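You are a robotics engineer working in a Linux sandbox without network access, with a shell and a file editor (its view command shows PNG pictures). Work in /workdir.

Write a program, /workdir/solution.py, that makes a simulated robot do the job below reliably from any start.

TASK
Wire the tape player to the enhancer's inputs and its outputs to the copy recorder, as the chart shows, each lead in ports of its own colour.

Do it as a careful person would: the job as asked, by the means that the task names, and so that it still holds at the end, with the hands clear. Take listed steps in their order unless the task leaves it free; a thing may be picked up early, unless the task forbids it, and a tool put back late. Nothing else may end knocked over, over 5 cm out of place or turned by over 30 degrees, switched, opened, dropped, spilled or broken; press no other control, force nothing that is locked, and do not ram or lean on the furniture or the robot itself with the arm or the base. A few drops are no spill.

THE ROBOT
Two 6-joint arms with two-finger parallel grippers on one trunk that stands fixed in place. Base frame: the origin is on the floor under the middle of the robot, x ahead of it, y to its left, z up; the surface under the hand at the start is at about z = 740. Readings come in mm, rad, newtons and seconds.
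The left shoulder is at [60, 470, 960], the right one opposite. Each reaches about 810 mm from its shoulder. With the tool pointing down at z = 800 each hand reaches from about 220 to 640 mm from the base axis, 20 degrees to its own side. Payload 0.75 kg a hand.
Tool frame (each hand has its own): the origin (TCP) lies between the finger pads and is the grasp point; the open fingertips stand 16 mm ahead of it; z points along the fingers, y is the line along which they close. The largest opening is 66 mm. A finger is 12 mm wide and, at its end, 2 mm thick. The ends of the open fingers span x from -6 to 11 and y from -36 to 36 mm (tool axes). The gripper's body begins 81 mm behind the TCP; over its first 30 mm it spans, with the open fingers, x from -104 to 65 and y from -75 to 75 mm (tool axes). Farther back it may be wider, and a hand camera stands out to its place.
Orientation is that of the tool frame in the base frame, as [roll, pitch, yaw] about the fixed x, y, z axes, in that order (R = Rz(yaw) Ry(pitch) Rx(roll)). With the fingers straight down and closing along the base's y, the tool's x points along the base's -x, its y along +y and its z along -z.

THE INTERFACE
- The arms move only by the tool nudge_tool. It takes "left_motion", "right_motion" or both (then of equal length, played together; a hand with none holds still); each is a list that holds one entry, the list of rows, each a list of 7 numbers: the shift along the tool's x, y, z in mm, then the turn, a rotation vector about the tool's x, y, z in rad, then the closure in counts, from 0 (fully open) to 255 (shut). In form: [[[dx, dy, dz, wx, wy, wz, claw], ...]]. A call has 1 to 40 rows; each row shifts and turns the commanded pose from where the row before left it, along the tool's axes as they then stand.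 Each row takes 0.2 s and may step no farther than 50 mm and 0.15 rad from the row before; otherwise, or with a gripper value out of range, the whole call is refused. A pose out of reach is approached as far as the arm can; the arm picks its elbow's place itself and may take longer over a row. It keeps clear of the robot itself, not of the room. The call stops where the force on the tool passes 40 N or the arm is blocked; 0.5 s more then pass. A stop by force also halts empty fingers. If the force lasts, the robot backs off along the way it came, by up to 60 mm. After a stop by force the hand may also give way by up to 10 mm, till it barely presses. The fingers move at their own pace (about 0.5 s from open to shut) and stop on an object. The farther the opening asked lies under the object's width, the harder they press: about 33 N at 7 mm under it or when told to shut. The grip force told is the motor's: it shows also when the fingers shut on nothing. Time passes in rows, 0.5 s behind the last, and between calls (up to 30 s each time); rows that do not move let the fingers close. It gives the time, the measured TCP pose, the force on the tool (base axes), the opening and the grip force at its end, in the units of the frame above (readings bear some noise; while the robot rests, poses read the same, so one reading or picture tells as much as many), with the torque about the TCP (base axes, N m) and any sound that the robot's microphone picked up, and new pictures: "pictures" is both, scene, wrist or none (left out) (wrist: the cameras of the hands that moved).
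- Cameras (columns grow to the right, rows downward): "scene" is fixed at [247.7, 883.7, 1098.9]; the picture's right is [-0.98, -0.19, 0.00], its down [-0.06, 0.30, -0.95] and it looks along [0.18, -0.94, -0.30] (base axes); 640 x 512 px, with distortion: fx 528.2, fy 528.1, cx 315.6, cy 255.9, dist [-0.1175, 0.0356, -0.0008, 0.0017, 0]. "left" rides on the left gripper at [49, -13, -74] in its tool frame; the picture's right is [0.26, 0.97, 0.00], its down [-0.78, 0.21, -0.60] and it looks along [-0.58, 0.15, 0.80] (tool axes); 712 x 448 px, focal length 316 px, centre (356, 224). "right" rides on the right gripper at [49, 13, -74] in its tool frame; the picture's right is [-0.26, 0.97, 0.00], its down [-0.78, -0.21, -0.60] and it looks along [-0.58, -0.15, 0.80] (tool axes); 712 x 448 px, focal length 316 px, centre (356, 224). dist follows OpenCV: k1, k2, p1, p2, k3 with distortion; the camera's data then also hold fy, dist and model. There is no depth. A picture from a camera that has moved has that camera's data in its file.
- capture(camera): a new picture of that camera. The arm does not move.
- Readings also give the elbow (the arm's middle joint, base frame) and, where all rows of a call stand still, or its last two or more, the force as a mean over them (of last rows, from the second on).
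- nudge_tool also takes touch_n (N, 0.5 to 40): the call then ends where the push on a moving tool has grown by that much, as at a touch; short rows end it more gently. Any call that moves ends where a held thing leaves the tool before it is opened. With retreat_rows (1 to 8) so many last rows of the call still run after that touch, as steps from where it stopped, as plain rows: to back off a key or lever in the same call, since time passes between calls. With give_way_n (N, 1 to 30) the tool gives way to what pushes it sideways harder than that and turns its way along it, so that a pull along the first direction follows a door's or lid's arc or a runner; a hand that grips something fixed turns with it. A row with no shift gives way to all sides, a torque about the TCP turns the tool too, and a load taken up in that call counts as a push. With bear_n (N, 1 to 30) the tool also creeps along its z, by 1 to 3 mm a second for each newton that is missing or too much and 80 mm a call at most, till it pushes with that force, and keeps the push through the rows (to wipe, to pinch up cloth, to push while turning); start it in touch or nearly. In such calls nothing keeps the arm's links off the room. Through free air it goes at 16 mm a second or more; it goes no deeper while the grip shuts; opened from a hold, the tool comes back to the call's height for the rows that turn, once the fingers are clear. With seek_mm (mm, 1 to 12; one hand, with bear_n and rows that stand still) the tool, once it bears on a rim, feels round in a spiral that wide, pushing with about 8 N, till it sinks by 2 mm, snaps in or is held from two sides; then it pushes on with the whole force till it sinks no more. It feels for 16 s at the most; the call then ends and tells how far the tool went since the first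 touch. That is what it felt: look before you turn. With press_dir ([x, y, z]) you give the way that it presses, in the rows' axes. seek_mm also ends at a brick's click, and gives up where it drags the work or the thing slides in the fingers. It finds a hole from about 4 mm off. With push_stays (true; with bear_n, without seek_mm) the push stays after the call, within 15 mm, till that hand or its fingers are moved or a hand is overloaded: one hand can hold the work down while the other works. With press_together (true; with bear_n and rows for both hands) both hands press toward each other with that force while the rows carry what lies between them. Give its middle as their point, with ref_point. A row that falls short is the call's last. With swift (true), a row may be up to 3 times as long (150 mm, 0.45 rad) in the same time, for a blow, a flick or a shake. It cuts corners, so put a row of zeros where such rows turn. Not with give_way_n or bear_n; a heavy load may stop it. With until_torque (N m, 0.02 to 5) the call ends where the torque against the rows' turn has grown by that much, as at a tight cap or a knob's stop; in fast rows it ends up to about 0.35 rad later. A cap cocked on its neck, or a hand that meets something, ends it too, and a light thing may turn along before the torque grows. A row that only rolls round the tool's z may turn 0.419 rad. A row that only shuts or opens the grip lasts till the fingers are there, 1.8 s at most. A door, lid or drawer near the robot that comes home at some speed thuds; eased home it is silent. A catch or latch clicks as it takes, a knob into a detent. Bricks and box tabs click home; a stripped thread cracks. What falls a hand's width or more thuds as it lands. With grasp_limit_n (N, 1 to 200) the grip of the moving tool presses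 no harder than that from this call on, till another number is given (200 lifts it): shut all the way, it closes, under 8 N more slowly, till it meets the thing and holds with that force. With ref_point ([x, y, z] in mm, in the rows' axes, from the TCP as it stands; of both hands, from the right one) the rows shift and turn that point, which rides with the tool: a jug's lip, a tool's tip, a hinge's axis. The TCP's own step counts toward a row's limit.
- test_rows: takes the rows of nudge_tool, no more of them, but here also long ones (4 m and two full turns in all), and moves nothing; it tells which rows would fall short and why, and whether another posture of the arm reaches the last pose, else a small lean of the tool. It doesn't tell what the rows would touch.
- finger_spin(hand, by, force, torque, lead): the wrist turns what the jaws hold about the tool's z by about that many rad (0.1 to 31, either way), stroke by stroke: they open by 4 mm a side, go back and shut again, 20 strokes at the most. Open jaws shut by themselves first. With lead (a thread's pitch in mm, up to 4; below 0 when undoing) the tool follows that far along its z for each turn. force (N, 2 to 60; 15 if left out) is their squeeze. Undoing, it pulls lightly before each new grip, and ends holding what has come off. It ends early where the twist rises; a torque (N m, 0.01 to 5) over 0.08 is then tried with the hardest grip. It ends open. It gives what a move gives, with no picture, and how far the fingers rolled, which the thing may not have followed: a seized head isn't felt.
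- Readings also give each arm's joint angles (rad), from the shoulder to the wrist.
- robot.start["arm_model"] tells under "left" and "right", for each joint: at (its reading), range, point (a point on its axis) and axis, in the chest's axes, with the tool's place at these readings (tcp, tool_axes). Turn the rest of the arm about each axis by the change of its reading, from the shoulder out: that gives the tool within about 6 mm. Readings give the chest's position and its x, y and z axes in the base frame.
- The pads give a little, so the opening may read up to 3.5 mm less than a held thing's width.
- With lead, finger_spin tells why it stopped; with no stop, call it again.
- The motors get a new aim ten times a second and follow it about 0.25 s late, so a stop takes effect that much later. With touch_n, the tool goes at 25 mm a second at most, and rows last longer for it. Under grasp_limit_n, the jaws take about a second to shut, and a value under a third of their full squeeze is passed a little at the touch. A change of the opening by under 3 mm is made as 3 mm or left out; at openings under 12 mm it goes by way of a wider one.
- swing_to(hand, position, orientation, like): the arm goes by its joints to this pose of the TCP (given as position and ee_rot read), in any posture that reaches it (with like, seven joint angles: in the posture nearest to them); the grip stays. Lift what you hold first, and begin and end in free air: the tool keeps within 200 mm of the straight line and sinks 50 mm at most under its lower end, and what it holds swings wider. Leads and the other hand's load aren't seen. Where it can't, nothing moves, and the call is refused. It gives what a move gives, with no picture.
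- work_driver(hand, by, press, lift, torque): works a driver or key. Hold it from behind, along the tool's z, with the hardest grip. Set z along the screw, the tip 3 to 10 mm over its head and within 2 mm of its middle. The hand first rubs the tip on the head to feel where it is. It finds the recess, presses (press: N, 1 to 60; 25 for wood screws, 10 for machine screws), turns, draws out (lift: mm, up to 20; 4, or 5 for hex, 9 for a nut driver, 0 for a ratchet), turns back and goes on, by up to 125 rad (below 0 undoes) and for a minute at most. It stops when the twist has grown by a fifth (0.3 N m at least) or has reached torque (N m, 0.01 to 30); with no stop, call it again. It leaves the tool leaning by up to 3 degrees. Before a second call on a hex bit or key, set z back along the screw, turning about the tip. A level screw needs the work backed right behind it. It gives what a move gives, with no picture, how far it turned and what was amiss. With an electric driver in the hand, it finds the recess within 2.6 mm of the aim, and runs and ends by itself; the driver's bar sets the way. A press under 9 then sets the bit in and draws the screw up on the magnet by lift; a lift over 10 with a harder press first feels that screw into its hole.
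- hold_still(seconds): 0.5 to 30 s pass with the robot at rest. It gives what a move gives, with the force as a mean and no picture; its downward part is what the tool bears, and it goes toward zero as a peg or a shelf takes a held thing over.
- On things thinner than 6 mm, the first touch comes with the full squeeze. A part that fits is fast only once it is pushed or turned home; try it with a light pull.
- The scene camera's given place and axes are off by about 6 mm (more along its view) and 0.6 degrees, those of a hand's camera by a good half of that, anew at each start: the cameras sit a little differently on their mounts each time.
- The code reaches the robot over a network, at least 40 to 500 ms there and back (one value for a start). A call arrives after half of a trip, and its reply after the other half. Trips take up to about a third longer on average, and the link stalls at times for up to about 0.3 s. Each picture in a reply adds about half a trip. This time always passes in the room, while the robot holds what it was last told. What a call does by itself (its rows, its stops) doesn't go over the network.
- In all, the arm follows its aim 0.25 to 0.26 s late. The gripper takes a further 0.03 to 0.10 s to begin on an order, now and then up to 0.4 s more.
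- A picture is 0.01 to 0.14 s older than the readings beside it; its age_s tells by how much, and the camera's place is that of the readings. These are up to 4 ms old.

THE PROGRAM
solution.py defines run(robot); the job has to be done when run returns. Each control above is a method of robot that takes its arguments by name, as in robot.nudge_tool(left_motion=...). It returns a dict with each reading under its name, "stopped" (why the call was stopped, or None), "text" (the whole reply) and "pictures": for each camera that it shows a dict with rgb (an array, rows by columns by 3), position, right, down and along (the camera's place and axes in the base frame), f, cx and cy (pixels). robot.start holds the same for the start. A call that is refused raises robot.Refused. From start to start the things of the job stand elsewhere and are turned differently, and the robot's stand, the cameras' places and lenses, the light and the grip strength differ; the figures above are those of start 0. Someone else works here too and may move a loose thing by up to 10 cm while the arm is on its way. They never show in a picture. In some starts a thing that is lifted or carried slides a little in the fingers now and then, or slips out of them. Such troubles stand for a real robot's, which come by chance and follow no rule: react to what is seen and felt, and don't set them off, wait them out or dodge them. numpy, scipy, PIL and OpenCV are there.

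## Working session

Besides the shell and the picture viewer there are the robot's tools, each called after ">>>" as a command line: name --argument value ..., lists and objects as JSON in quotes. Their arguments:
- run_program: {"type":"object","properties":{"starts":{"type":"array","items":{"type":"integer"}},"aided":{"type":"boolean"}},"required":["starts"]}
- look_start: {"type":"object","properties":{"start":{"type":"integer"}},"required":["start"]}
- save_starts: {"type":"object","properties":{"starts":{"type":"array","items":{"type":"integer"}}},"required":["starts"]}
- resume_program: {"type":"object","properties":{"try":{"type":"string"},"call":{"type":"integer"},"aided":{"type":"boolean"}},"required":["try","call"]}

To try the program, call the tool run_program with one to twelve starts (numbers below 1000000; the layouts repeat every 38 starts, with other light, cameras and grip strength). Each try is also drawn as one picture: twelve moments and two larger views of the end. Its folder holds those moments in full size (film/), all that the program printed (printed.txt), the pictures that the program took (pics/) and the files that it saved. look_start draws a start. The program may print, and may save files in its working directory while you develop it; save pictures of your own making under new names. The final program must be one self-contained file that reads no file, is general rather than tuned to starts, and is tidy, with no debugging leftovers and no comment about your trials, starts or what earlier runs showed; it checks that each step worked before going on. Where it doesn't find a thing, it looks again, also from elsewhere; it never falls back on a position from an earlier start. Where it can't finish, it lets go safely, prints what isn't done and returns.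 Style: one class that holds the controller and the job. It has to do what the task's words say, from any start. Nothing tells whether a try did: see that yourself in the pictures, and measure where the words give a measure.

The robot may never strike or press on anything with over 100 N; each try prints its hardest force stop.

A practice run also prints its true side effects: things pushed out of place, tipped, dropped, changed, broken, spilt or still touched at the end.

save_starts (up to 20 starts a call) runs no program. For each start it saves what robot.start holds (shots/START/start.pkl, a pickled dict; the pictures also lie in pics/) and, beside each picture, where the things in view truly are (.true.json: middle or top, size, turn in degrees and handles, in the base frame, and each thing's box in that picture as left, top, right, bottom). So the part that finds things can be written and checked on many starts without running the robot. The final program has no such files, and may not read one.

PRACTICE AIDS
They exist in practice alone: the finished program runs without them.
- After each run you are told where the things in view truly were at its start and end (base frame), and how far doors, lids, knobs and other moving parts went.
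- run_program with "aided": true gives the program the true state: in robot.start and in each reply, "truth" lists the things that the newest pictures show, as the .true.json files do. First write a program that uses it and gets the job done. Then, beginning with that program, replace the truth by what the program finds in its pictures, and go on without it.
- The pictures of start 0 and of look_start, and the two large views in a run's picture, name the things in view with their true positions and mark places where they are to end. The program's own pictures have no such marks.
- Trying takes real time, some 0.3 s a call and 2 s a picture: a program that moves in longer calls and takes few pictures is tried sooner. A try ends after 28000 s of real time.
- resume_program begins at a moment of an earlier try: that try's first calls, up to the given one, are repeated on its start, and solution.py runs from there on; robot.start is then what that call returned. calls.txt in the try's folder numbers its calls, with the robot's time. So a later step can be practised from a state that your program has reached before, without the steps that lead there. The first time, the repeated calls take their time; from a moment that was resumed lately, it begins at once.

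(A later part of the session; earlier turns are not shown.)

View /workdir/v/z154.png

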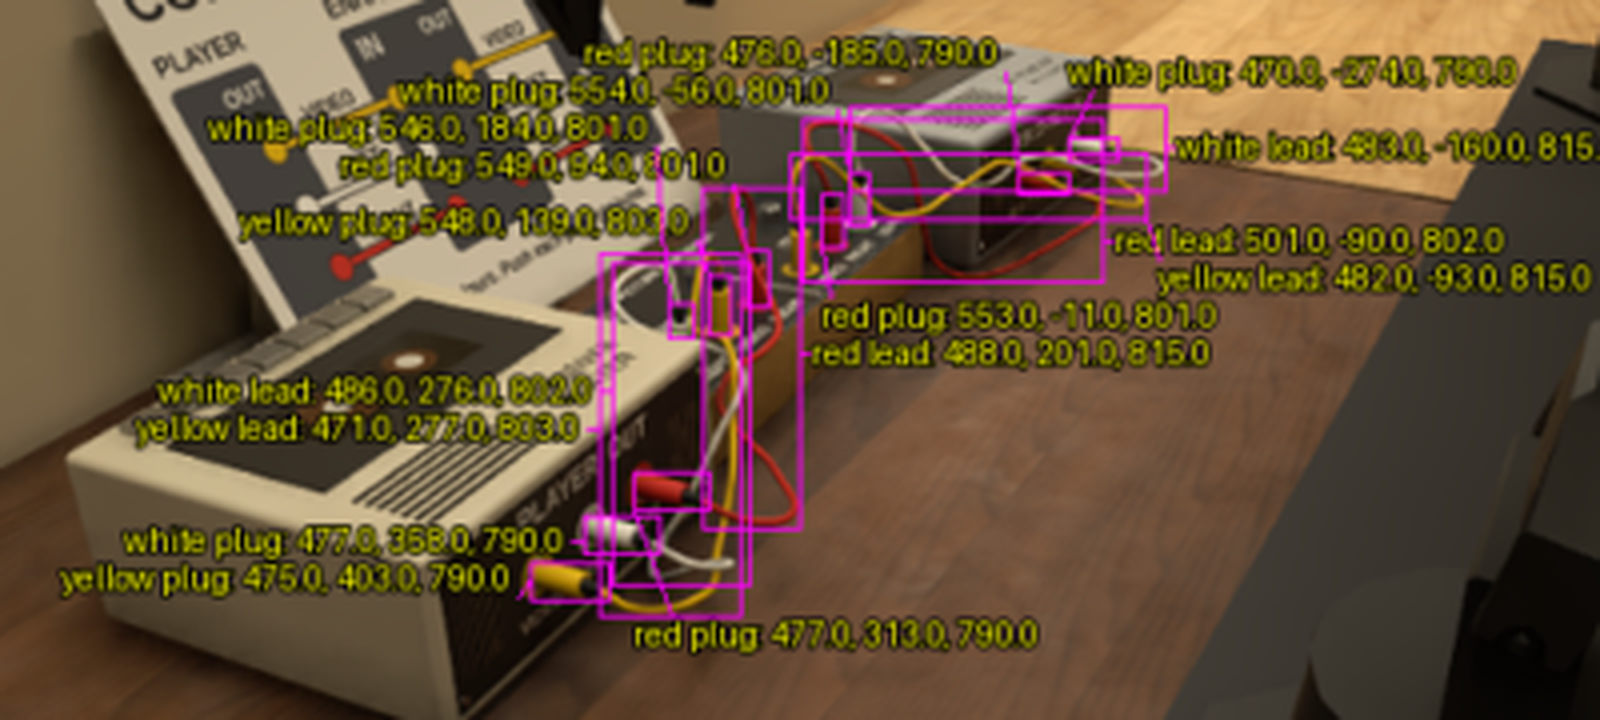

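```bash
cd /workdir; sed -n 1,700p job.py
```

```text
"""Wires the tape player to the enhancer's inputs and the enhancer's outputs to the copy recorder."""
from functools import lru_cache
from itertools import islice, product

import cv2
import numpy as np
from scipy.spatial.transform import Rotation

HANDS = {'left': 1, 'right': -1}
COLOURS = ('red', 'yellow', 'white')
GLARE = np.array([0, 0.2, 0.4])
ROWS = ('the player', "the enhancer's inputs", "the enhancer's outputs", 'the recorder')
UP = np.array([0., 0., 1.])

UPPER_ARM, FOREARM, HAND_LENGTH, UPPER_ARM_BEND = 305.9, 300.0, 199.7, 0.1958
SHOULDER = np.array([60., 470., 960.])
JOINTS = [0, 1, 3, 4, 5, 6]
FLANGE = np.array([[0., 0., 1.], [0., 1., 0.], [-1., 0., 0.]])
ELBOW = (0.4, 2.75)
PARKED = np.array([0.0, -0.2, 1.7, 0.0, 1.6, 0.0])

TABLE = 740.0
PORT_HEIGHT = 790.0
DISC = 24.5
TIP = 26.0
OVERVIEWS = (((150, 380, -12, 30), (280, 300, -15, 28), (40, 320, -25, 22)),
             ((380, 330, 0, 25), (200, 280, 15, 28), (-20, 340, -45, 20), (100, 300, -10, 10)))
SWEEP = ((110, -30, 330, -45, 10), (250, -30, 330, -110, 0), (250, 330, 370, -90, -30), (110, 400, 370, -90, -30))
SKEWS = (0, -10, 10, -20, 20)
PITCH = 45.0
STIFFNESS = 1000 * np.array([70, 250, 240, 50, 70, 10.4])
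OPEN, AJAR, SHUT = 0, 145, 255
BACKLASH = np.radians([0.9, 2.6, 1.9, 1.2, 1.0, 1.2])
LYING = 746.5
CABLE = 400
NEAREST = 280
CHART_CORNER, CHART_SIZE = np.array([120, -700]), (600, 1400)
ERROR_SPREAD = np.r_[np.radians([2.0] * 6), [2.5] * 3, np.radians([0.4] * 3)]


def unit(v):
    return v / np.maximum(np.linalg.norm(v, axis=-1, keepdims=True), 1e-9)


def turn(axis, angle):
    """Rotation matrices about a coordinate axis."""
    angle = np.asarray(angle, float)
    m = np.zeros(angle.shape + (3, 3))
    j, k = (axis + 1) % 3, (axis + 2) % 3
    m[..., axis, axis] = 1
    m[..., j, j] = m[..., k, k] = np.cos(angle)
    m[..., k, j] = np.sin(angle)
    m[..., j, k] = -np.sin(angle)
    return m


def spin(vector):
    return Rotation.from_rotvec(vector).as_matrix()


def basis(z):
    """Axes whose third is z."""
    x = unit(np.cross([0., 1., 0.], z))
    return np.array([x, np.cross(z, x), z]).T


def box(origin, axes, low, high):
    """A box as its middle, its axes and its half sizes."""
    return origin + axes @ np.add(low, high) / 2, axes, np.subtract(high, low) / 2


def row_frame(row):
    """The middle of a row of ports, and axes that point into its device, to the left and up."""
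    across = unit((row[0]['place'] - row[-1]['place']) * [1, 1, 0])
    return (row[0]['place'] + row[-1]['place']) / 2, np.array([np.cross(across, UP), across, UP]).T


def attitude(heading, lean, roll=0.0):
    """Tool axes with the fingers down, leaning toward a heading and rolled about it (degrees)."""
    heading, lean, roll = np.radians([heading, lean, roll])
    return turn(2, heading) @ turn(0, roll) @ turn(1, -lean) @ np.diag([-1., 1., -1.])


def forward(hand, q):
    """Place and axes of the tool at the joint angles q."""
    side, q = HANDS[hand], np.asarray(q)
    pitch = q[..., 1] + q[..., 2] - np.pi / 2
    out = UPPER_ARM * np.sin(q[..., 1] + UPPER_ARM_BEND) + FOREARM * np.cos(pitch)
    up = UPPER_ARM * np.cos(q[..., 1] + UPPER_ARM_BEND) - FOREARM * np.sin(pitch)
    axes = (turn(2, -side * q[..., 0]) @ turn(1, pitch) @ turn(0, -side * q[..., 3])
            @ turn(1, q[..., 4]) @ turn(0, -side * q[..., 5]) @ FLANGE)
    wrist = np.stack([out * np.cos(q[..., 0]), -side * out * np.sin(q[..., 0]), up], -1)
    return SHOULDER * [1, side, 1] + wrist + HAND_LENGTH * axes[..., 2], axes


def inverse(hand, place, axes):
    """Joint angles for a pose of the tool, elbow up and wrist bent down; None if out of reach."""
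    side = HANDS[hand]
    wrist = place - HAND_LENGTH * axes[:, 2] - SHOULDER * [1, side, 1]
    span = np.linalg.norm(wrist)
    if not 150 < span < UPPER_ARM + FOREARM - 4:
        return None
    azimuth = np.arctan2(wrist[1], wrist[0])
    rise = np.arcsin(wrist[2] / span)
    shoulder = np.pi / 2 - rise - UPPER_ARM_BEND - np.arccos(
        (UPPER_ARM ** 2 + span ** 2 - FOREARM ** 2) / (2 * UPPER_ARM * span))
    pitch = np.arccos((FOREARM ** 2 + span ** 2 - UPPER_ARM ** 2) / (2 * FOREARM * span)) - rise
    m = (turn(2, azimuth) @ turn(1, pitch)).T @ axes @ FLANGE.T
    return np.array([-side * azimuth, shoulder, pitch + np.pi / 2 - shoulder,
                     -side * np.arctan2(m[1, 0], -m[2, 0]), np.arccos(np.clip(m[0, 0], -1, 1)),
                     -side * np.arctan2(m[0, 1], m[0, 2])])


def finger_corners(side, opening):
    """Corners of one finger in the tool frame, at its end, its shoulder and its root."""
    return np.array([[(x, side * (opening / 2 + y), z) for x, y in ((low, 0), (high, 0), (high, thick), (low, thick))]
                     for low, high, thick, z in ((-3, 10, 2, 16), (-25, 30, 27, -45), (-20, 22, 27, -72))], float)


@lru_cache
def hand_shape(side, opening):
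    """Points on the sides of the fingers, their rail, the cameras and the wrist, in the tool frame."""
    def block(xs, ys, zs):
        return [[(xs[i], ys[j], z) for i, j in ((0, 0), (1, 0), (1, 1), (0, 1))] for z in zs]

    def spread(a, b):
        return np.linspace(a, b, 2 + int(np.abs(b - a).max() / 14))

    parts = [finger_corners(1, opening), finger_corners(-1, opening), block((-20, 20), (-76, 76), (-75, -97)),
             block((40, 66), (-13 * side - 12, -13 * side + 12), (-70, -96)),
             block((-115, -40), (-24, 24), (-95, -135)), block((-35, 30), (-30, 30), (-97, -225))]
    rings = [ring for part in map(np.array, parts) for a, b in zip(part, part[1:]) for ring in spread(a, b)]
    return np.vstack([spread(a, b)[:-1] for ring in rings for a, b in zip(ring, np.roll(ring, 1, 0))])


def best_of(plans):
    return max(plans, key=lambda plan: plan['rating'], default=None)


def sample(image, pixels):
    """The image's values at fractional pixels."""
    grid = np.asarray(pixels, np.float32).reshape(-1, pixels.shape[-2], 2)
    values = cv2.remap(image, grid, None, cv2.INTER_LINEAR, borderMode=cv2.BORDER_REPLICATE)
    return values.reshape(pixels.shape[:-1] + image.shape[2:])


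def find_discs(rgb, focal, centre):
    """The ports' coloured discs in a picture, as (colour, middle over the focal length, distance)."""
    image = rgb.astype(np.float32)
    red = cv2.GaussianBlur(image[..., 0], (0, 0), 0.6)
    angles = np.linspace(0, 2 * np.pi, 40, endpoint=False)
    circle = np.c_[np.cos(angles), np.sin(angles)]
    discs = []
    for level in (45, 60, 80, 105, 135, 170, 210):
        contours, tree = cv2.findContours((red > level).astype(np.uint8), cv2.RETR_CCOMP, cv2.CHAIN_APPROX_NONE)
        for contour, node in zip(contours, tree[0] if contours else []):
            if node[3] >= 0 or not 24 < len(contour) < 420:
                continue
            middle, size, tilt = cv2.fitEllipse(contour)
            middle, size = np.array(middle), np.array(size)
            if not (size.min() > max(6, 0.33 * size.max()) and 11 < size.max() < 130):
                continue
            shape = turn(2, np.radians(tilt))[:2, :2] * (size / 2 + 0.5)
            radii = np.linalg.norm((contour[:, 0] - middle) @ np.linalg.inv(shape).T, axis=1)
            if radii.std() * np.sqrt(size.prod()) / 2 > 0.45 + 0.006 * size.max():
                continue
            if any(np.linalg.norm(other[1] * focal + centre - middle) < size.min() / 2 for other in discs):
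                continue
            rim = circle @ shape.T
            hole, inner, outer, panel = (sample(image, middle + np.multiply.outer(k, rim)).reshape(-1, 3)
                                         for k in ([0, 0.08, 0.16], [0.44], [0.84], [1.3]))
            r, g, b = np.median(np.vstack([inner, outer]), 0)
            if (r < 1.5 * np.percentile(panel[:, 0], 75) or np.percentile(inner[:, 0], 25) < 0.55 * r
                    or hole[:, 0].min() > 0.85 * r):
                continue
            steps = np.linspace(0.8, 1.25, 19)
            fall = np.clip(-np.diff(sample(red, middle + steps[:, None] * rim[:, None])), 0, None) ** 2 + 1e-6
            edge = fall @ (steps[1:] + steps[:-1]) / 2 / fall.sum(1)
            outline = middle + edge[:, None] * rim - centre
            middle = np.array(cv2.fitEllipse(outline.astype(np.float32))[0]) / focal
            rays = unit(np.c_[outline, np.full(len(outline), focal)]) @ basis(unit(np.r_[middle, 1]))
            width = max(cv2.fitEllipse((1000 * rays[:, :2] / rays[:, 2:]).astype(np.float32))[1]) / 1000
            colour = 'red' if g < 0.45 * r else 'yellow' if b < 0.45 * g else 'white'
            discs.append((colour, middle, DISC / width))
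    return discs


def ramp(x, low, high):
    return np.clip((x - low) / (high - low), 0, 1)


def direction(heading):
    return np.stack([np.cos(heading), np.sin(heading)], -1)


def on_chart(chart, places):
    """The chart's values at places on the table."""
    return sample(chart, (places[..., :2] - CHART_CORNER)[..., ::-1])


def patch(along, across):
    return np.array([(a, b) for a in along for b in across], float)


def around(chart, thing, part):
    """The chart's values on a patch that is laid out along and across a plug or a piece of cable."""
    return on_chart(chart, thing['place'][:2] + part @ turn(2, -thing['heading'])[:2, :2])


def crowding(chart, thing, margin=0):
    """How much of the room that the fingers need about a plug or a piece of cable is taken by other leads."""
    number, own = COLOURS.index(thing['colour']), 5 if thing['behind'] else 10 + margin
    part = patch(range(-8 - 2 * margin, 9), range(-15 - margin, 16 + margin))
    tints = ramp(around(chart, thing, part)[:, :3], 0.4, 0.8)
    tints[np.abs(part[:, 1]) < own, number] = 0
    return tints.max(1).mean()


def find_plugs(chart, least=1.02):
    """Plugs lying on the table: a coloured body with a dark boot and a cable at its back."""
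    parts = (patch(range(-11, 12, 2), (-4, -2, 0, 2, 4)), patch(range(-12, 13, 3), (-11, -9, 9, 11)),
             patch((16, 18, 20), (-5, -4, 4, 5)), patch((-16, -18, -20), (-6, -5, 5, 6)),
             patch((-17, -19, -21), (-1, 1)), patch((-27, -30, -33), (-3, -1.5, 0, 1.5, 3)))

    def match(number, poses):
        ahead, aside = direction(poses[:, 2:]), direction(poses[:, 2:] + np.pi / 2)
        body, flanks, front, back, boot, cable = (
            on_chart(chart, poses[:, None, :2] + part[:, :1] * ahead + part[:, 1:] * aside) for part in parts)
        filled = np.minimum(1, body[..., number] + 0.7 * (body[..., :3].sum(2) - body[..., number])).mean(1)
        shape = filled - 0.7 * flanks[..., number].mean(1) - 0.25 * (front + back)[..., number].mean(1)
        rear = 0.6 * (boot[..., 3] - boot[..., number]).mean(1) + 0.4 * cable[..., number].reshape(-1, 3, 5).max(2).mean(1)
        return shape + 0.3 * rear, shape

    plugs = []
    for number, colour in enumerate(COLOURS):
        bulk = cv2.GaussianBlur(chart[..., number], (0, 0), 4)
        for peak in np.argwhere((bulk > 0.5) & (bulk == cv2.dilate(bulk, np.ones((9, 9), np.uint8)))):
            pose = np.r_[peak + CHART_CORNER, 0]
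            for shifts, turns in ((np.arange(-8, 9, 2), np.arange(0, 360, 15)),
                                  (np.arange(-2, 2.1, 0.5), np.arange(-12, 13, 2))):
                poses = pose + np.stack(np.meshgrid(shifts, shifts, np.radians(turns)), -1).reshape(-1, 3)
                score, shape = match(number, poses)
                best = score.argmax()
                pose = poses[best]
            if shape[best] > least - 0.25 and score[best] > least:
                near = np.exp((score - score[best]) / 0.01)
                pose = near @ poses / near.sum()
                plugs.append(dict(colour=colour, place=np.r_[pose[:2], LYING], heading=pose[2], behind=0, score=score[best]))
    plugs.sort(key=lambda plug: -plug['score'])
    return [plug for i, plug in enumerate(plugs)
            if all(np.linalg.norm(plug['place'] - better['place']) > 11 for better in plugs[:i])]


def trace(chart, thing):
    """The course of the cable behind a plug or a piece of it, as far as it can be seen, in steps of five millimetres."""
    number = COLOURS.index(thing['colour'])
    own = cv2.GaussianBlur(chart[..., number], (0, 0), 1.0)
    hidden = np.maximum(chart[..., :3].sum(2) - chart[..., number], 1 - chart[..., 4])
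    gain = np.maximum(1.5 * ramp(own, 0.05, 0.7) - 0.8, 0.6 * np.minimum(hidden, 1) - 0.8).astype(np.float32)
    bends = np.radians([-27, -16, -7, 0, 7, 16, 27])
    headings, scores = np.array([thing['heading'] + np.pi]), np.zeros(1)
    paths = (thing['place'][:2] + (5 if thing['behind'] else 23) * direction(headings))[:, None]
    best = 0, paths[0]
    for _ in range(CABLE // 5):
        headings = (headings[:, None] + bends).ravel()
        paths = np.repeat(paths, len(bends), 0)
        ends = paths[:, -1] + 5 * direction(headings)
        scores = (scores[:, None] - 2 * bends ** 2).ravel() + on_chart(gain, ends)
        scores -= 2 * (np.linalg.norm(paths[:, :-2] - ends[:, None], axis=2) < 5).any(1)
        order = np.argsort(-scores)
        cells = np.c_[ends // 2, headings % (2 * np.pi) // 0.2][order]
        keep = order[np.sort(np.unique(cells, axis=0, return_index=True)[1])[:120]]
        headings, scores, paths = headings[keep], scores[keep], np.concatenate([paths[keep], ends[keep, None]], 1)
        if scores[0] > best[0]:
            best = scores[0], paths[0]
        elif scores[0] < best[0] - 5:
            break
    return best[1]


def find_pieces(chart, colour):
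    """Straight pieces of cable of one colour, each taken both ways."""
    tint = cv2.GaussianBlur(chart[..., COLOURS.index(colour)], (0, 0), 1.0)
    cells = np.argwhere(tint > 0.5)
    cells = cells[np.argsort(-tint[tuple(cells.T)])]
    headings, pieces = np.radians(np.arange(0, 180, 10)), []
    for place in cells[np.unique(cells // 15, axis=0, return_index=True)[1]] + CHART_CORNER:
        filled = on_chart(tint, place + direction(headings)[:, None] * np.arange(-14, 15, 2)[:, None]).mean(1)
        if filled.max() > 0.55:
            pieces += [dict(colour=colour, place=np.r_[place, TABLE + 2], heading=heading, behind=CABLE)
                       for heading in headings[filled.argmax()] + np.array([0, np.pi])]
    return pieces


def tail(plug, length):
    """Points every millimetre along a plug and so much of its cable."""
    body = plug['place'][:2] + np.outer(np.arange(12, -19, -5), direction(plug['heading']))
    course = np.vstack([body, plug['cable'][:length // 5]])
    return np.linspace(course[:-1], course[1:], 5, endpoint=False, axis=1).reshape(-1, 2)


def lies_on(chart, upper, lower):
    """Whether a plug or its cable lies on another lead near that one's plug, or close enough to hinder the fingers."""
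    if upper['colour'] == lower['colour']:
        return False
    under = tail(lower, 230)
    gaps = np.linalg.norm(under[:, None] - tail(upper, 100), axis=2)
    if gaps.min() > 2:
        return gaps[:23].min() < 12 or gaps[:, :23].min() < 8
    touching = np.flatnonzero(gaps.min(1) < gaps.min() + 1.5)
< truncated lines 311-435 >
...the devices, the chart and the seated plugs."""
        boxes = [box(np.zeros(3), np.eye(3), (-190, -900, 640), (190, 900, 843))]
        for row in self.devices():
            if len(row) == 3:
                spans = ((0, -119, -90), (255, 119, 44)), ((150, -119, -90), (255, 119, 56))
            else:
                spans = (((-36, -151, -90), (90, 151, 0)), ((42, -125, -90), (80, 125, 18)),
                         ((130, -220, -90), (260, 220, 220)))
            boxes += [box(*row_frame(row), *span) for span in spans]
        return boxes + [box(port['place'], basis(-port['axis']), (-7, -7, 0), (7, 7, 45))
                        for port in self.ports if port['filled']]

    def loops(self):
        """Boxes about the room in which the cables of the seated plugs hang."""
        boxes = []
        for row in self.rows:
            for port in row:
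                if port['filled']:
                    outward = 30 * HANDS[port['hand']]
                    above, before = ((-35, outward - 50, 0), (25, outward + 50, 95)), ((-90, -30, -50), (0, 30, 5))
                    boxes.append(box(port['place'], row_frame(row)[1], *(above if port['axis'][2] else before)))
        return boxes

    def clearance(self, hand, q, opening, boxes, held=None):
        """How far the hand, and a plug in it, stays from the boxes and the table at each posture."""
        place, axes = forward(hand, np.atleast_2d(q))
        shape = hand_shape(HANDS[hand], round(opening))
        if held is not None:
            shape = np.vstack([shape, held['middle'] + np.outer([-20, 0, 13, TIP], held['axis'])])
        points = place[:, None] + shape @ axes.transpose(0, 2, 1)
        room = (points[..., 2] - TABLE + 30 * (shape[:, 2] > -10)).min(1)
        for middle, box_axes, half in boxes:
            beyond = np.abs((points - middle) @ box_axes) - half
            room = np.minimum(room, (np.linalg.norm(np.maximum(beyond, 0), axis=2) + np.minimum(beyond.max(2), 0)).min(1))
        return room

    def droop(self, hand, q):
        """How far each joint rests off its aim under gravity, and the half width of its friction band."""
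        place, axes = forward(hand, q)
        reach = np.linalg.norm((place - 110 * axes[:, 2] - SHOULDER * [1, HANDS[hand], 1])[:2]) / 500
        return (np.radians([0, 1.4 * reach - 0.25, 0.55, 0, 0, 0]),
                np.radians([0.3, 0.07 + 0.75 * reach, 0.57, 0.23, 0.23, 0.39]))

    def aim_for(self, hand, q, sense=0):
        """The aim that brings the joints to rest at q when they come there turning in the given senses."""
        sag, friction = self.droop(hand, q)
        return q - self.error[hand][:6] - sag + friction * sense

    def swing(self, hand, aim):
        """Sends the arm by its joints to an aim, from which later rows count."""
        place, axes = forward(hand, aim)
        try:
            self.state = self.order('swing_to', hand=hand, position=place.tolist(), like=np.insert(aim, 2, 0).tolist(),
                                    orientation=Rotation.from_matrix(axes).as_euler('xyz').tolist())
            self.aim[hand] = aim
        except self.robot.Refused:
            log('    ! refused swing')
            self.aim[hand] = self.reading(hand)

    def nudge(self, hand, rows):
        """Runs rows and tells whether they ran to their end."""
        self.state = self.order('nudge_tool', **{hand + '_motion': [rows]})
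        if 'commanded pose is now the measured one' in self.state['text']:
            self.aim[hand] = self.reading(hand)
            return False
        if self.state['stopped']:
            self.swing(hand, self.aim_for(hand, self.joints(hand)))
            return False
        return True

    def play(self, hand, aims):
        """Runs the arm through joint aims, one a row, and tells whether it got there."""
        aims = np.vstack([self.aim[hand], aims])
        while True:
            places, axes = forward(hand, aims)
            back = axes[:-1].transpose(0, 2, 1)
            rows = np.c_[np.einsum('nij,nj->ni', back, np.diff(places, axis=0)),
                         Rotation.from_matrix(back @ axes[1:]).as_rotvec()]
            long = np.flatnonzero((np.linalg.norm(rows[:, :3], axis=1) > 48) | (np.linalg.norm(rows[:, 3:], axis=1) > 0.148))
            if not long.size:
                break
            aims = np.insert(aims, long + 1, (aims[long] + aims[long + 1]) / 2, axis=0)
        rows = [row + [self.claw[hand]] for row in rows.tolist()]
        for first in range(0, len(rows), 40):
            if not self.nudge(hand, rows[first:first + 40]):
                return False
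        self.aim[hand] = aims[-1]
        if np.abs(self.reading(hand) - aims[-1]).max() > 0.25:
            log('    ! lost track', self.reading(hand), aims[-1])
            self.swing(hand, self.aim_for(hand, self.joints(hand)))
            return False
        return True

    def glide(self, hand, postures, pace=40):
        """Moves through postures in straight joint paths, starting and ending gently."""
        postures = [self.joints(hand)] + list(postures)
        aims = [self.aim[hand]] + [self.aim_for(hand, q, np.tanh((q - before) / 0.01))
                                   for before, q in zip(postures, postures[1:])]
        dense = np.vstack([np.linspace(a, b, 30) for a, b in zip(aims, aims[1:])])
        places, axes = forward(hand, dense)
        cost = np.maximum(np.linalg.norm(np.diff(places, axis=0), axis=1) / pace,
                          Rotation.from_matrix(axes[:-1].transpose(0, 2, 1) @ axes[1:]).magnitude() / 0.14)
        cost = np.r_[0, np.cumsum(np.maximum(cost, np.abs(np.diff(dense, axis=0)).max(1) / 0.16) + 1e-9)]
        count = int(np.ceil(cost[-1] + 2))
        speed = np.minimum(1, np.minimum(np.arange(1, count + 1), np.arange(count, 0, -1)) / 3)
        marks = np.cumsum(speed) / speed.sum() * cost[-1]
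        return self.play(hand, np.array([np.interp(marks, cost, joint) for joint in dense.T]).T)

    def travel(self, hand, goal, held=None, pace=40):
        """Goes to a posture on the lowest way that is clear of the obstacles and, if it can be, of the cables."""
        def spare(boxes, dense, most):
            room, places = self.clearance(hand, dense, opening, boxes, held), forward(hand, dense)[0]
            wanted = np.min([room[end] + 0.2 * np.linalg.norm(places - places[end], axis=1) for end in (0, -1)], 0)
            return min(0, 1 + (room - np.minimum(wanted, most)).min())

        if goal is None:
            return False
        if self.working not in (None, hand):
            self.park()
        self.working = hand
        start, opening = self.joints(hand), self.state[hand + '_grip_width']
        best = None
        for rise, back, marks in product((0, 25, 50, 80, 120, 170), (0, 40), ((0.5,), (0.15, 0.5, 0.85), (0.0, 0.5, 1.0))):
            stops = [start + mark * (goal - start) for mark in marks]
            way = [start] + [self.shift_to(hand, q, forward(hand, q)[0] + [-back, 0, rise]) for q in stops] + [goal]
            dense = np.vstack([np.linspace(a, b, 8) for a, b in zip(way, way[1:])])
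            rating = spare(self.obstacles(), dense, 20) + 0.15 * spare(self.loops(), dense, 0) - rise / 60
            if best is None or rating > best[0]:
                best = rating, way
            if best[0] >= -rise / 60:
                break
        return self.glide(hand, best[1][1:], pace)

    def shift_to(self, hand, q, place):
        """The posture near q, with the same wrist angles, that brings the tool as near to a place as it reaches."""
        q = q.copy()
        for _ in range(5):
            places = forward(hand, q + np.vstack([np.zeros(6), 1e-4 * np.eye(6)[:3]]))[0]
            slope = (places[1:] - places[0]).T / 1e-4
            q[:3] += np.linalg.solve(slope.T @ slope + 1500 * np.eye(3), slope.T @ (place - places[0]))
            q[2] = np.clip(q[2], *ELBOW)
        return q

    def look_at(self, hand, target, distance, heading, lean, above=0.42):
        """Takes a picture of a target from a given side, if the hand can get there."""
        axes = attitude(heading, lean)
        offset, turned = self.mount(hand)
        q = self.solve(hand, target - axes @ (offset + distance * turned @ unit(np.array([0, -above, 1]))), axes)
        if q is None or self.clearance(hand, q, 66, self.obstacles()) < 25 or self.clearance(hand, q, 66, self.loops()) < 0:
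            return None
        self.claw[hand] = OPEN
        self.travel(hand, q)
        return self.look(hand)

    def look_down(self, hand, target, heading, distance=190):
        """Takes a picture of a place on the table from as straight above as the hand can."""
        for swerve in (0, -30, 30, -60, 60, -90, 90, -135, 135, 180):
            for farther, lean in ((0, 0), (0, 15), (50, 0), (50, -15), (50, 25), (100, 0)):
                view = self.look_at(hand, target, distance + farther, heading + swerve, lean, 0.36)
                if view:
                    return view
        return self.look(hand)

    def park(self):
        """Takes the hand that has been working out of the way."""
        if self.working:
            self.travel(self.working, PARKED)
            self.working = None

    def survey_ports(self):
        """Finds the ports from afar, then looks at them from many sides to calibrate the arms."""
        for hand in HANDS:
            self.swing(hand, self.aim_for(hand, PARKED))
        for overviews in OVERVIEWS:
            for hand, side in HANDS.items():
                for across, distance, heading, lean in overviews:
                    ahead = np.median([s['place'][0] for s in self.sightings(self.views)] + [500])
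                    self.look_at(hand, np.array([ahead, side * across, PORT_HEIGHT]), distance, side * heading, lean)
            if self.map_ports():
                break
        else:
            return False
        self.refine()
        for hand, (deck, enhancer) in (('right', self.rows[:1:-1]), ('left', self.rows[:2])):
            side = HANDS[hand]
            for distance, heading, lean in ((200, 30, 28), (190, -15, 25), (200, -55, 28)):
                self.look_at(hand, deck[1]['place'], distance, side * heading, lean)
            for distance, heading, lean in ((200, -25, 24), (230, -80, 20), (200, -170, -60), (190, -200, -55)):
                self.look_at(hand, enhancer[1]['place'], distance, side * heading, lean, 0.33)
            self.refine()
            self.sweep(hand)
        self.refine()
        return True

    def on_table(self, hand, before, across):
        """A place on the table, so far before the enhancer's ports and so far toward a hand's side."""
        x, y, _ = row_frame(self.devices()[1])[0]
        return np.array([x - before, y + HANDS[hand] * across, TABLE])

    def sweep(self, hand):
        """Pictures of this hand's half of the table before the devices."""
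        views = [self.look_at(hand, self.on_table(hand, before, across), distance, HANDS[hand] * heading, lean, 0.1)
                 for before, across, distance, heading, lean in SWEEP]
        return [view for view in views if view]

    def sightings(self, views):
        """The discs in some pictures that lie at about the ports' height."""
        found = []
        for view in views:
            origin, axes = self.camera(view)
            for colour, middle, distance in view['discs']:
                ray = axes @ unit(np.r_[middle, 1])
                if abs(origin[2] + distance * ray[2] - PORT_HEIGHT) < 25 + 0.1 * distance:
                    found.append(dict(view=view, colour=colour, middle=middle, distance=distance,
                                      origin=origin, ray=ray, place=origin + distance * ray))
        return found

    def cluster(self, sightings, radius):
        """Groups sightings of one colour that lie together into ports."""
        places = np.array([s['place'] for s in sightings]).reshape(-1, 3)
        colours = np.array([s['colour'] for s in sightings])
        near = (np.linalg.norm(places[:, None] - places, axis=2) < radius) & (colours[:, None] == colours)
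        ports = []
        while near.size and near.sum(1).max() >= 2:
            members = np.flatnonzero(near[near.sum(1).argmax()])
            place = np.median(places[members], 0)
            ports.append(dict(colour=str(colours[members[0]]), place=place, axis=None, filled=False,
                              seen=[sightings[i] for i in members]))
            taken = (np.linalg.norm(places - place, axis=1) < 1.3 * radius) & (colours == colours[members[0]])
            taken[members] = True
            near[taken] = near[:, taken] = False
        return ports

    def adjust(self, ports, slack):
        """Fits the joints' offsets, the cameras' mounts and the ports' places to the sightings."""
        seen = [s for port in ports for s in port['seen']]
        which = np.array([i for i, port in enumerate(ports) for _ in port['seen']])
        readings, hands, focal = (np.array([s['view'][key] for s in seen]) for key in ('reading', 'hand', 'focal'))
        middles, distances = (np.array([s[key] for s in seen]) for key in ('middle', 'distance'))
        normals = np.array([np.zeros(3) if ports[i]['axis'] is None else ports[i]['axis'] for i in which])
        first = np.array([port['place'] for port in ports])

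        def misfit(x):
            places = x[24:].reshape(-1, 3)
            local, normal = np.zeros((2, len(seen), 3))
            for hand, error in zip(HANDS, x[:24].reshape(2, 12) * ERROR_SPREAD):
                own = hands == hand
                place, axes = forward(hand, readings[own] + error[:6])
                offset, turned = self.mount(hand, error)
                local[own] = np.einsum('nij,ni->nj', axes @ turned, places[which[own]] - place - axes @ offset)
                normal[own] = np.einsum('nij,ni->nj', axes @ turned, normals[own])
            oval = local * local[:, 2:] - DISC ** 2 / 4 * (np.sum(normal ** 2, 1)[:, None] * UP - normal * normal[:, 2:])
            pixels = (oval[:, :2] / oval[:, 2:] - middles) * focal[:, None] / 0.8
            size = np.log(np.linalg.norm(local, axis=1) / distances) / 0.05
            height = (places[:, 2] - PORT_HEIGHT) / 0.5
            return np.r_[np.c_[pixels, size].ravel(), x[:24], height, (places - first).ravel() / 100]

        x = np.r_[np.ravel([self.error[hand] / ERROR_SPREAD for hand in HANDS]), first.ravel()]
        for scale in slack:
            r = misfit(x)
            slope = np.array([misfit(x + 1e-4 * e) - r for e in np.eye(len(x))]).T / 1e-4
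            weight = np.ones(len(r))
            weight[:3 * len(seen)] = np.repeat(1 / (1 + (r[:3 * len(seen)].reshape(-1, 3) ** 2).sum(1) / scale ** 2), 3)
            x -= np.linalg.solve(slope.T @ (slope * weight[:, None]), slope.T @ (weight * r))
        for hand, error in zip(HANDS, x[:24].reshape(2, 12) * ERROR_SPREAD):
            self.error[hand] = error
```

```bash
cd /workdir; sed -n 311,436p job.py
```

```text
    crossings = np.split(under[touching], np.flatnonzero(np.diff(touching) > 3) + 1)
    tints = np.array([on_chart(chart, crossing)[:, :3].mean(0) for crossing in crossings]) - GLARE
    return np.any(tints[:, COLOURS.index(upper['colour'])] > tints[:, COLOURS.index(lower['colour'])])


def plug_outline(middles, axes):
    """Pieces of a plug's outline as a camera sees them: their middles, their normals away from the colour, their lengths."""
    toward = np.sum(middles * axes, 1, keepdims=True) * axes - middles
    graze = np.arccos(np.minimum(6.5 / np.linalg.norm(toward, axis=1, keepdims=True), 1))
    toward = unit(toward)
    aside = np.cross(axes, toward)
    places, steps = [], []
    for count, along, radius, angle in (
            (8, (-13, 12), (6.5, 6.5), (graze, graze)), (8, (12, -13), (6.5, 6.5), (-graze, -graze)),
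            (10, (13, 13), (6.4, 6.4), (graze, -graze)), (5, (-13.6, -13.6), (6.4, 6.4), (2.5, graze)),
            (5, (-13.6, -13.6), (6.4, 6.4), (-graze, -2.5)), (10, (-14, -14), (3.95, 3.95), (-1.7, 1.7)),
            (2, (-14, -18), (3.95, 3.55), (1.7, 1.7)), (2, (-18, -14), (3.55, 3.95), (-1.7, -1.7)),
            (5, (-24.6, -24.6), (1.9, 1.9), (1.5, -1.5))):
        part = np.linspace(0, 1, count + 1)
        along, radius, angle = ((first + part * (last - first))[..., None] for first, last in (along, radius, angle))
        points = (middles[:, None] + along * axes[:, None]
                  + radius * (np.cos(angle) * toward[:, None] + np.sin(angle) * aside[:, None]))
        points = points[..., :2] / points[..., 2:]
        places.append((points[:, 1:] + points[:, :-1]) / 2)
        steps.append(np.diff(points, axis=1))
    steps = np.hstack(steps)
    return np.hstack(places), unit(steps[..., ::-1] * [-1, 1]), np.linalg.norm(steps, axis=2)


def fit_plug(view, colour, middle, axis, moves, tilts):
    """Fits a plug's outline to a picture, shifting and tilting a guess by multiples of the given vectors."""
    r, g, b = np.moveaxis(view['rgb'].astype(np.float32), 2, 0)
    tint = np.maximum({'red': r - 1.45 * g, 'yellow': g - 1.5 * b, 'white': b}[colour], 0)
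    layers = np.dstack([r, g, b, tint])
    random = np.random.default_rng(0)
    mean, spread = np.zeros(len(moves) + len(tilts)), np.eye(len(moves) + len(tilts))
    for width in (3, 2.5, 2, 2, 1.5, 1.5, 1, 1, 1, 1):
        image = cv2.GaussianBlur(layers, (0, 0), 0.6 * width)
        x = random.multivariate_normal(mean, spread, 4000 if width > 2 else 800)
        outline, normals, lengths = plug_outline(middle + x[:, :len(moves)] @ moves, unit(axis + x[:, len(moves):] @ tilts))
        pixels = outline * view['focal'] + view['centre']
        step = sample(image, pixels - width * normals) - sample(image, pixels + width * normals)
        edges = sum(rise / (np.abs(rise) + 20) for rise in (step[..., 3], np.linalg.norm(step[..., :3], axis=2) / 1.5))
        contrast = (edges * lengths).sum(1) / (lengths.sum(1) + 0.3)
        best = np.argsort(0.004 * (x ** 2).sum(1) - contrast)[:60]
        mean, spread = x[best].mean(0), 1.8 * np.cov(x[best].T)
    return middle + mean[:len(moves)] @ moves, unit(axis + mean[len(moves):] @ tilts), contrast[best].mean()


class Job:
    """Controls the arms, finds the ports and the leads, and plugs each lead in."""

    def __init__(self, robot):
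        self.robot = robot
        self.state = robot.start
        self.aim = {hand: None for hand in HANDS}
        self.claw = {hand: 0 for hand in HANDS}
        self.error = {hand: np.zeros(12) for hand in HANDS}
        self.limits, self.given_mount, self.views = {}, {}, []
        self.rows, self.ports, self.laid, self.missed = [], [], [], []
        self.unchecked, self.working, self.source, self.snapped = set(), None, None, False
        for hand in HANDS:
            self.limits[hand] = np.array(robot.start['arm_model'][hand]['range'])[JOINTS]
            picture = robot.start['pictures'][hand]
            axes = Rotation.from_euler('xyz', robot.start[hand + '_ee_rot']).as_matrix()
            self.given_mount[hand] = (axes.T @ (np.array(picture['position']) - robot.start[hand + '_position']),
                                      axes.T @ np.array([picture['right'], picture['down'], picture['along']]).T)
            self.keep(hand, picture)

    def order(self, control, **arguments):
        """Gives the robot an order and listens for a plug snapping into its port or coming out of it."""
        reply = getattr(self.robot, control)(**arguments)
        if extra(reply) not in ([], ['taken'], ['heard: snap']):
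            log('    !', extra(reply))
        self.snapped |= 'snap' in str(reply.get('heard'))
        if 'pop' in str(reply.get('heard')):
            self.unchecked.update(HANDS)
        return reply

    def reading(self, hand):
        return np.array(self.state[hand + '_joint angles'])[JOINTS]

    def joints(self, hand):
        """The joint angles as read, corrected by the calibration."""
        return self.reading(hand) + self.error[hand][:6]

    def mount(self, hand, error=None):
        """The calibrated place and axes of a hand's camera in the tool frame."""
        error = self.error[hand] if error is None else error
        place, axes = self.given_mount[hand]
        return place + error[6:9], spin(error[9:]) @ axes

    def keep(self, hand, picture):
        centre = np.array([picture['cx'], picture['cy']])
        view = dict(hand=hand, reading=self.reading(hand), opening=self.state[hand + '_grip_width'],
                    rgb=picture['rgb'], focal=picture['f'], centre=centre,
                    discs=find_discs(picture['rgb'], picture['f'], centre))
        self.views.append(view)
        return view

    def look(self, hand):
        return self.keep(hand, self.order('capture', camera=hand)['pictures'][hand])

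    def camera(self, view):
        """The place and axes from which a picture was taken."""
        hand = view['hand']
        place, axes = forward(hand, view['reading'] + self.error[hand][:6])
        offset, turned = self.mount(hand)
        return place + axes @ offset, axes @ turned

    def solve(self, hand, place, axes):
        """Joint angles for a pose, unless they are out of range, the arm is folded or its wrist is straight or flipped."""
        q = inverse(hand, place, axes)
        if q is None or q[2] > ELBOW[1] or abs(q[3]) > 2.3 or q[4] < 0.3:
            return None
        low, high = self.limits[hand].T
        reading = q - self.error[hand][:6]
        return q if np.all((reading > low + 0.05) & (reading < high - 0.05)) else None

    def devices(self):
        """The ports of the player, the enhancer and the recorder."""
        return [self.rows[0], self.rows[1] + self.rows[2], self.rows[3]] if self.rows else []

    def obstacles(self):
        """Boxes about the stand, the devices, the chart and the seated plugs."""
        boxes = [box(np.zeros(3), np.eye(3), (-190, -900, 640), (190, 900, 843))]
```

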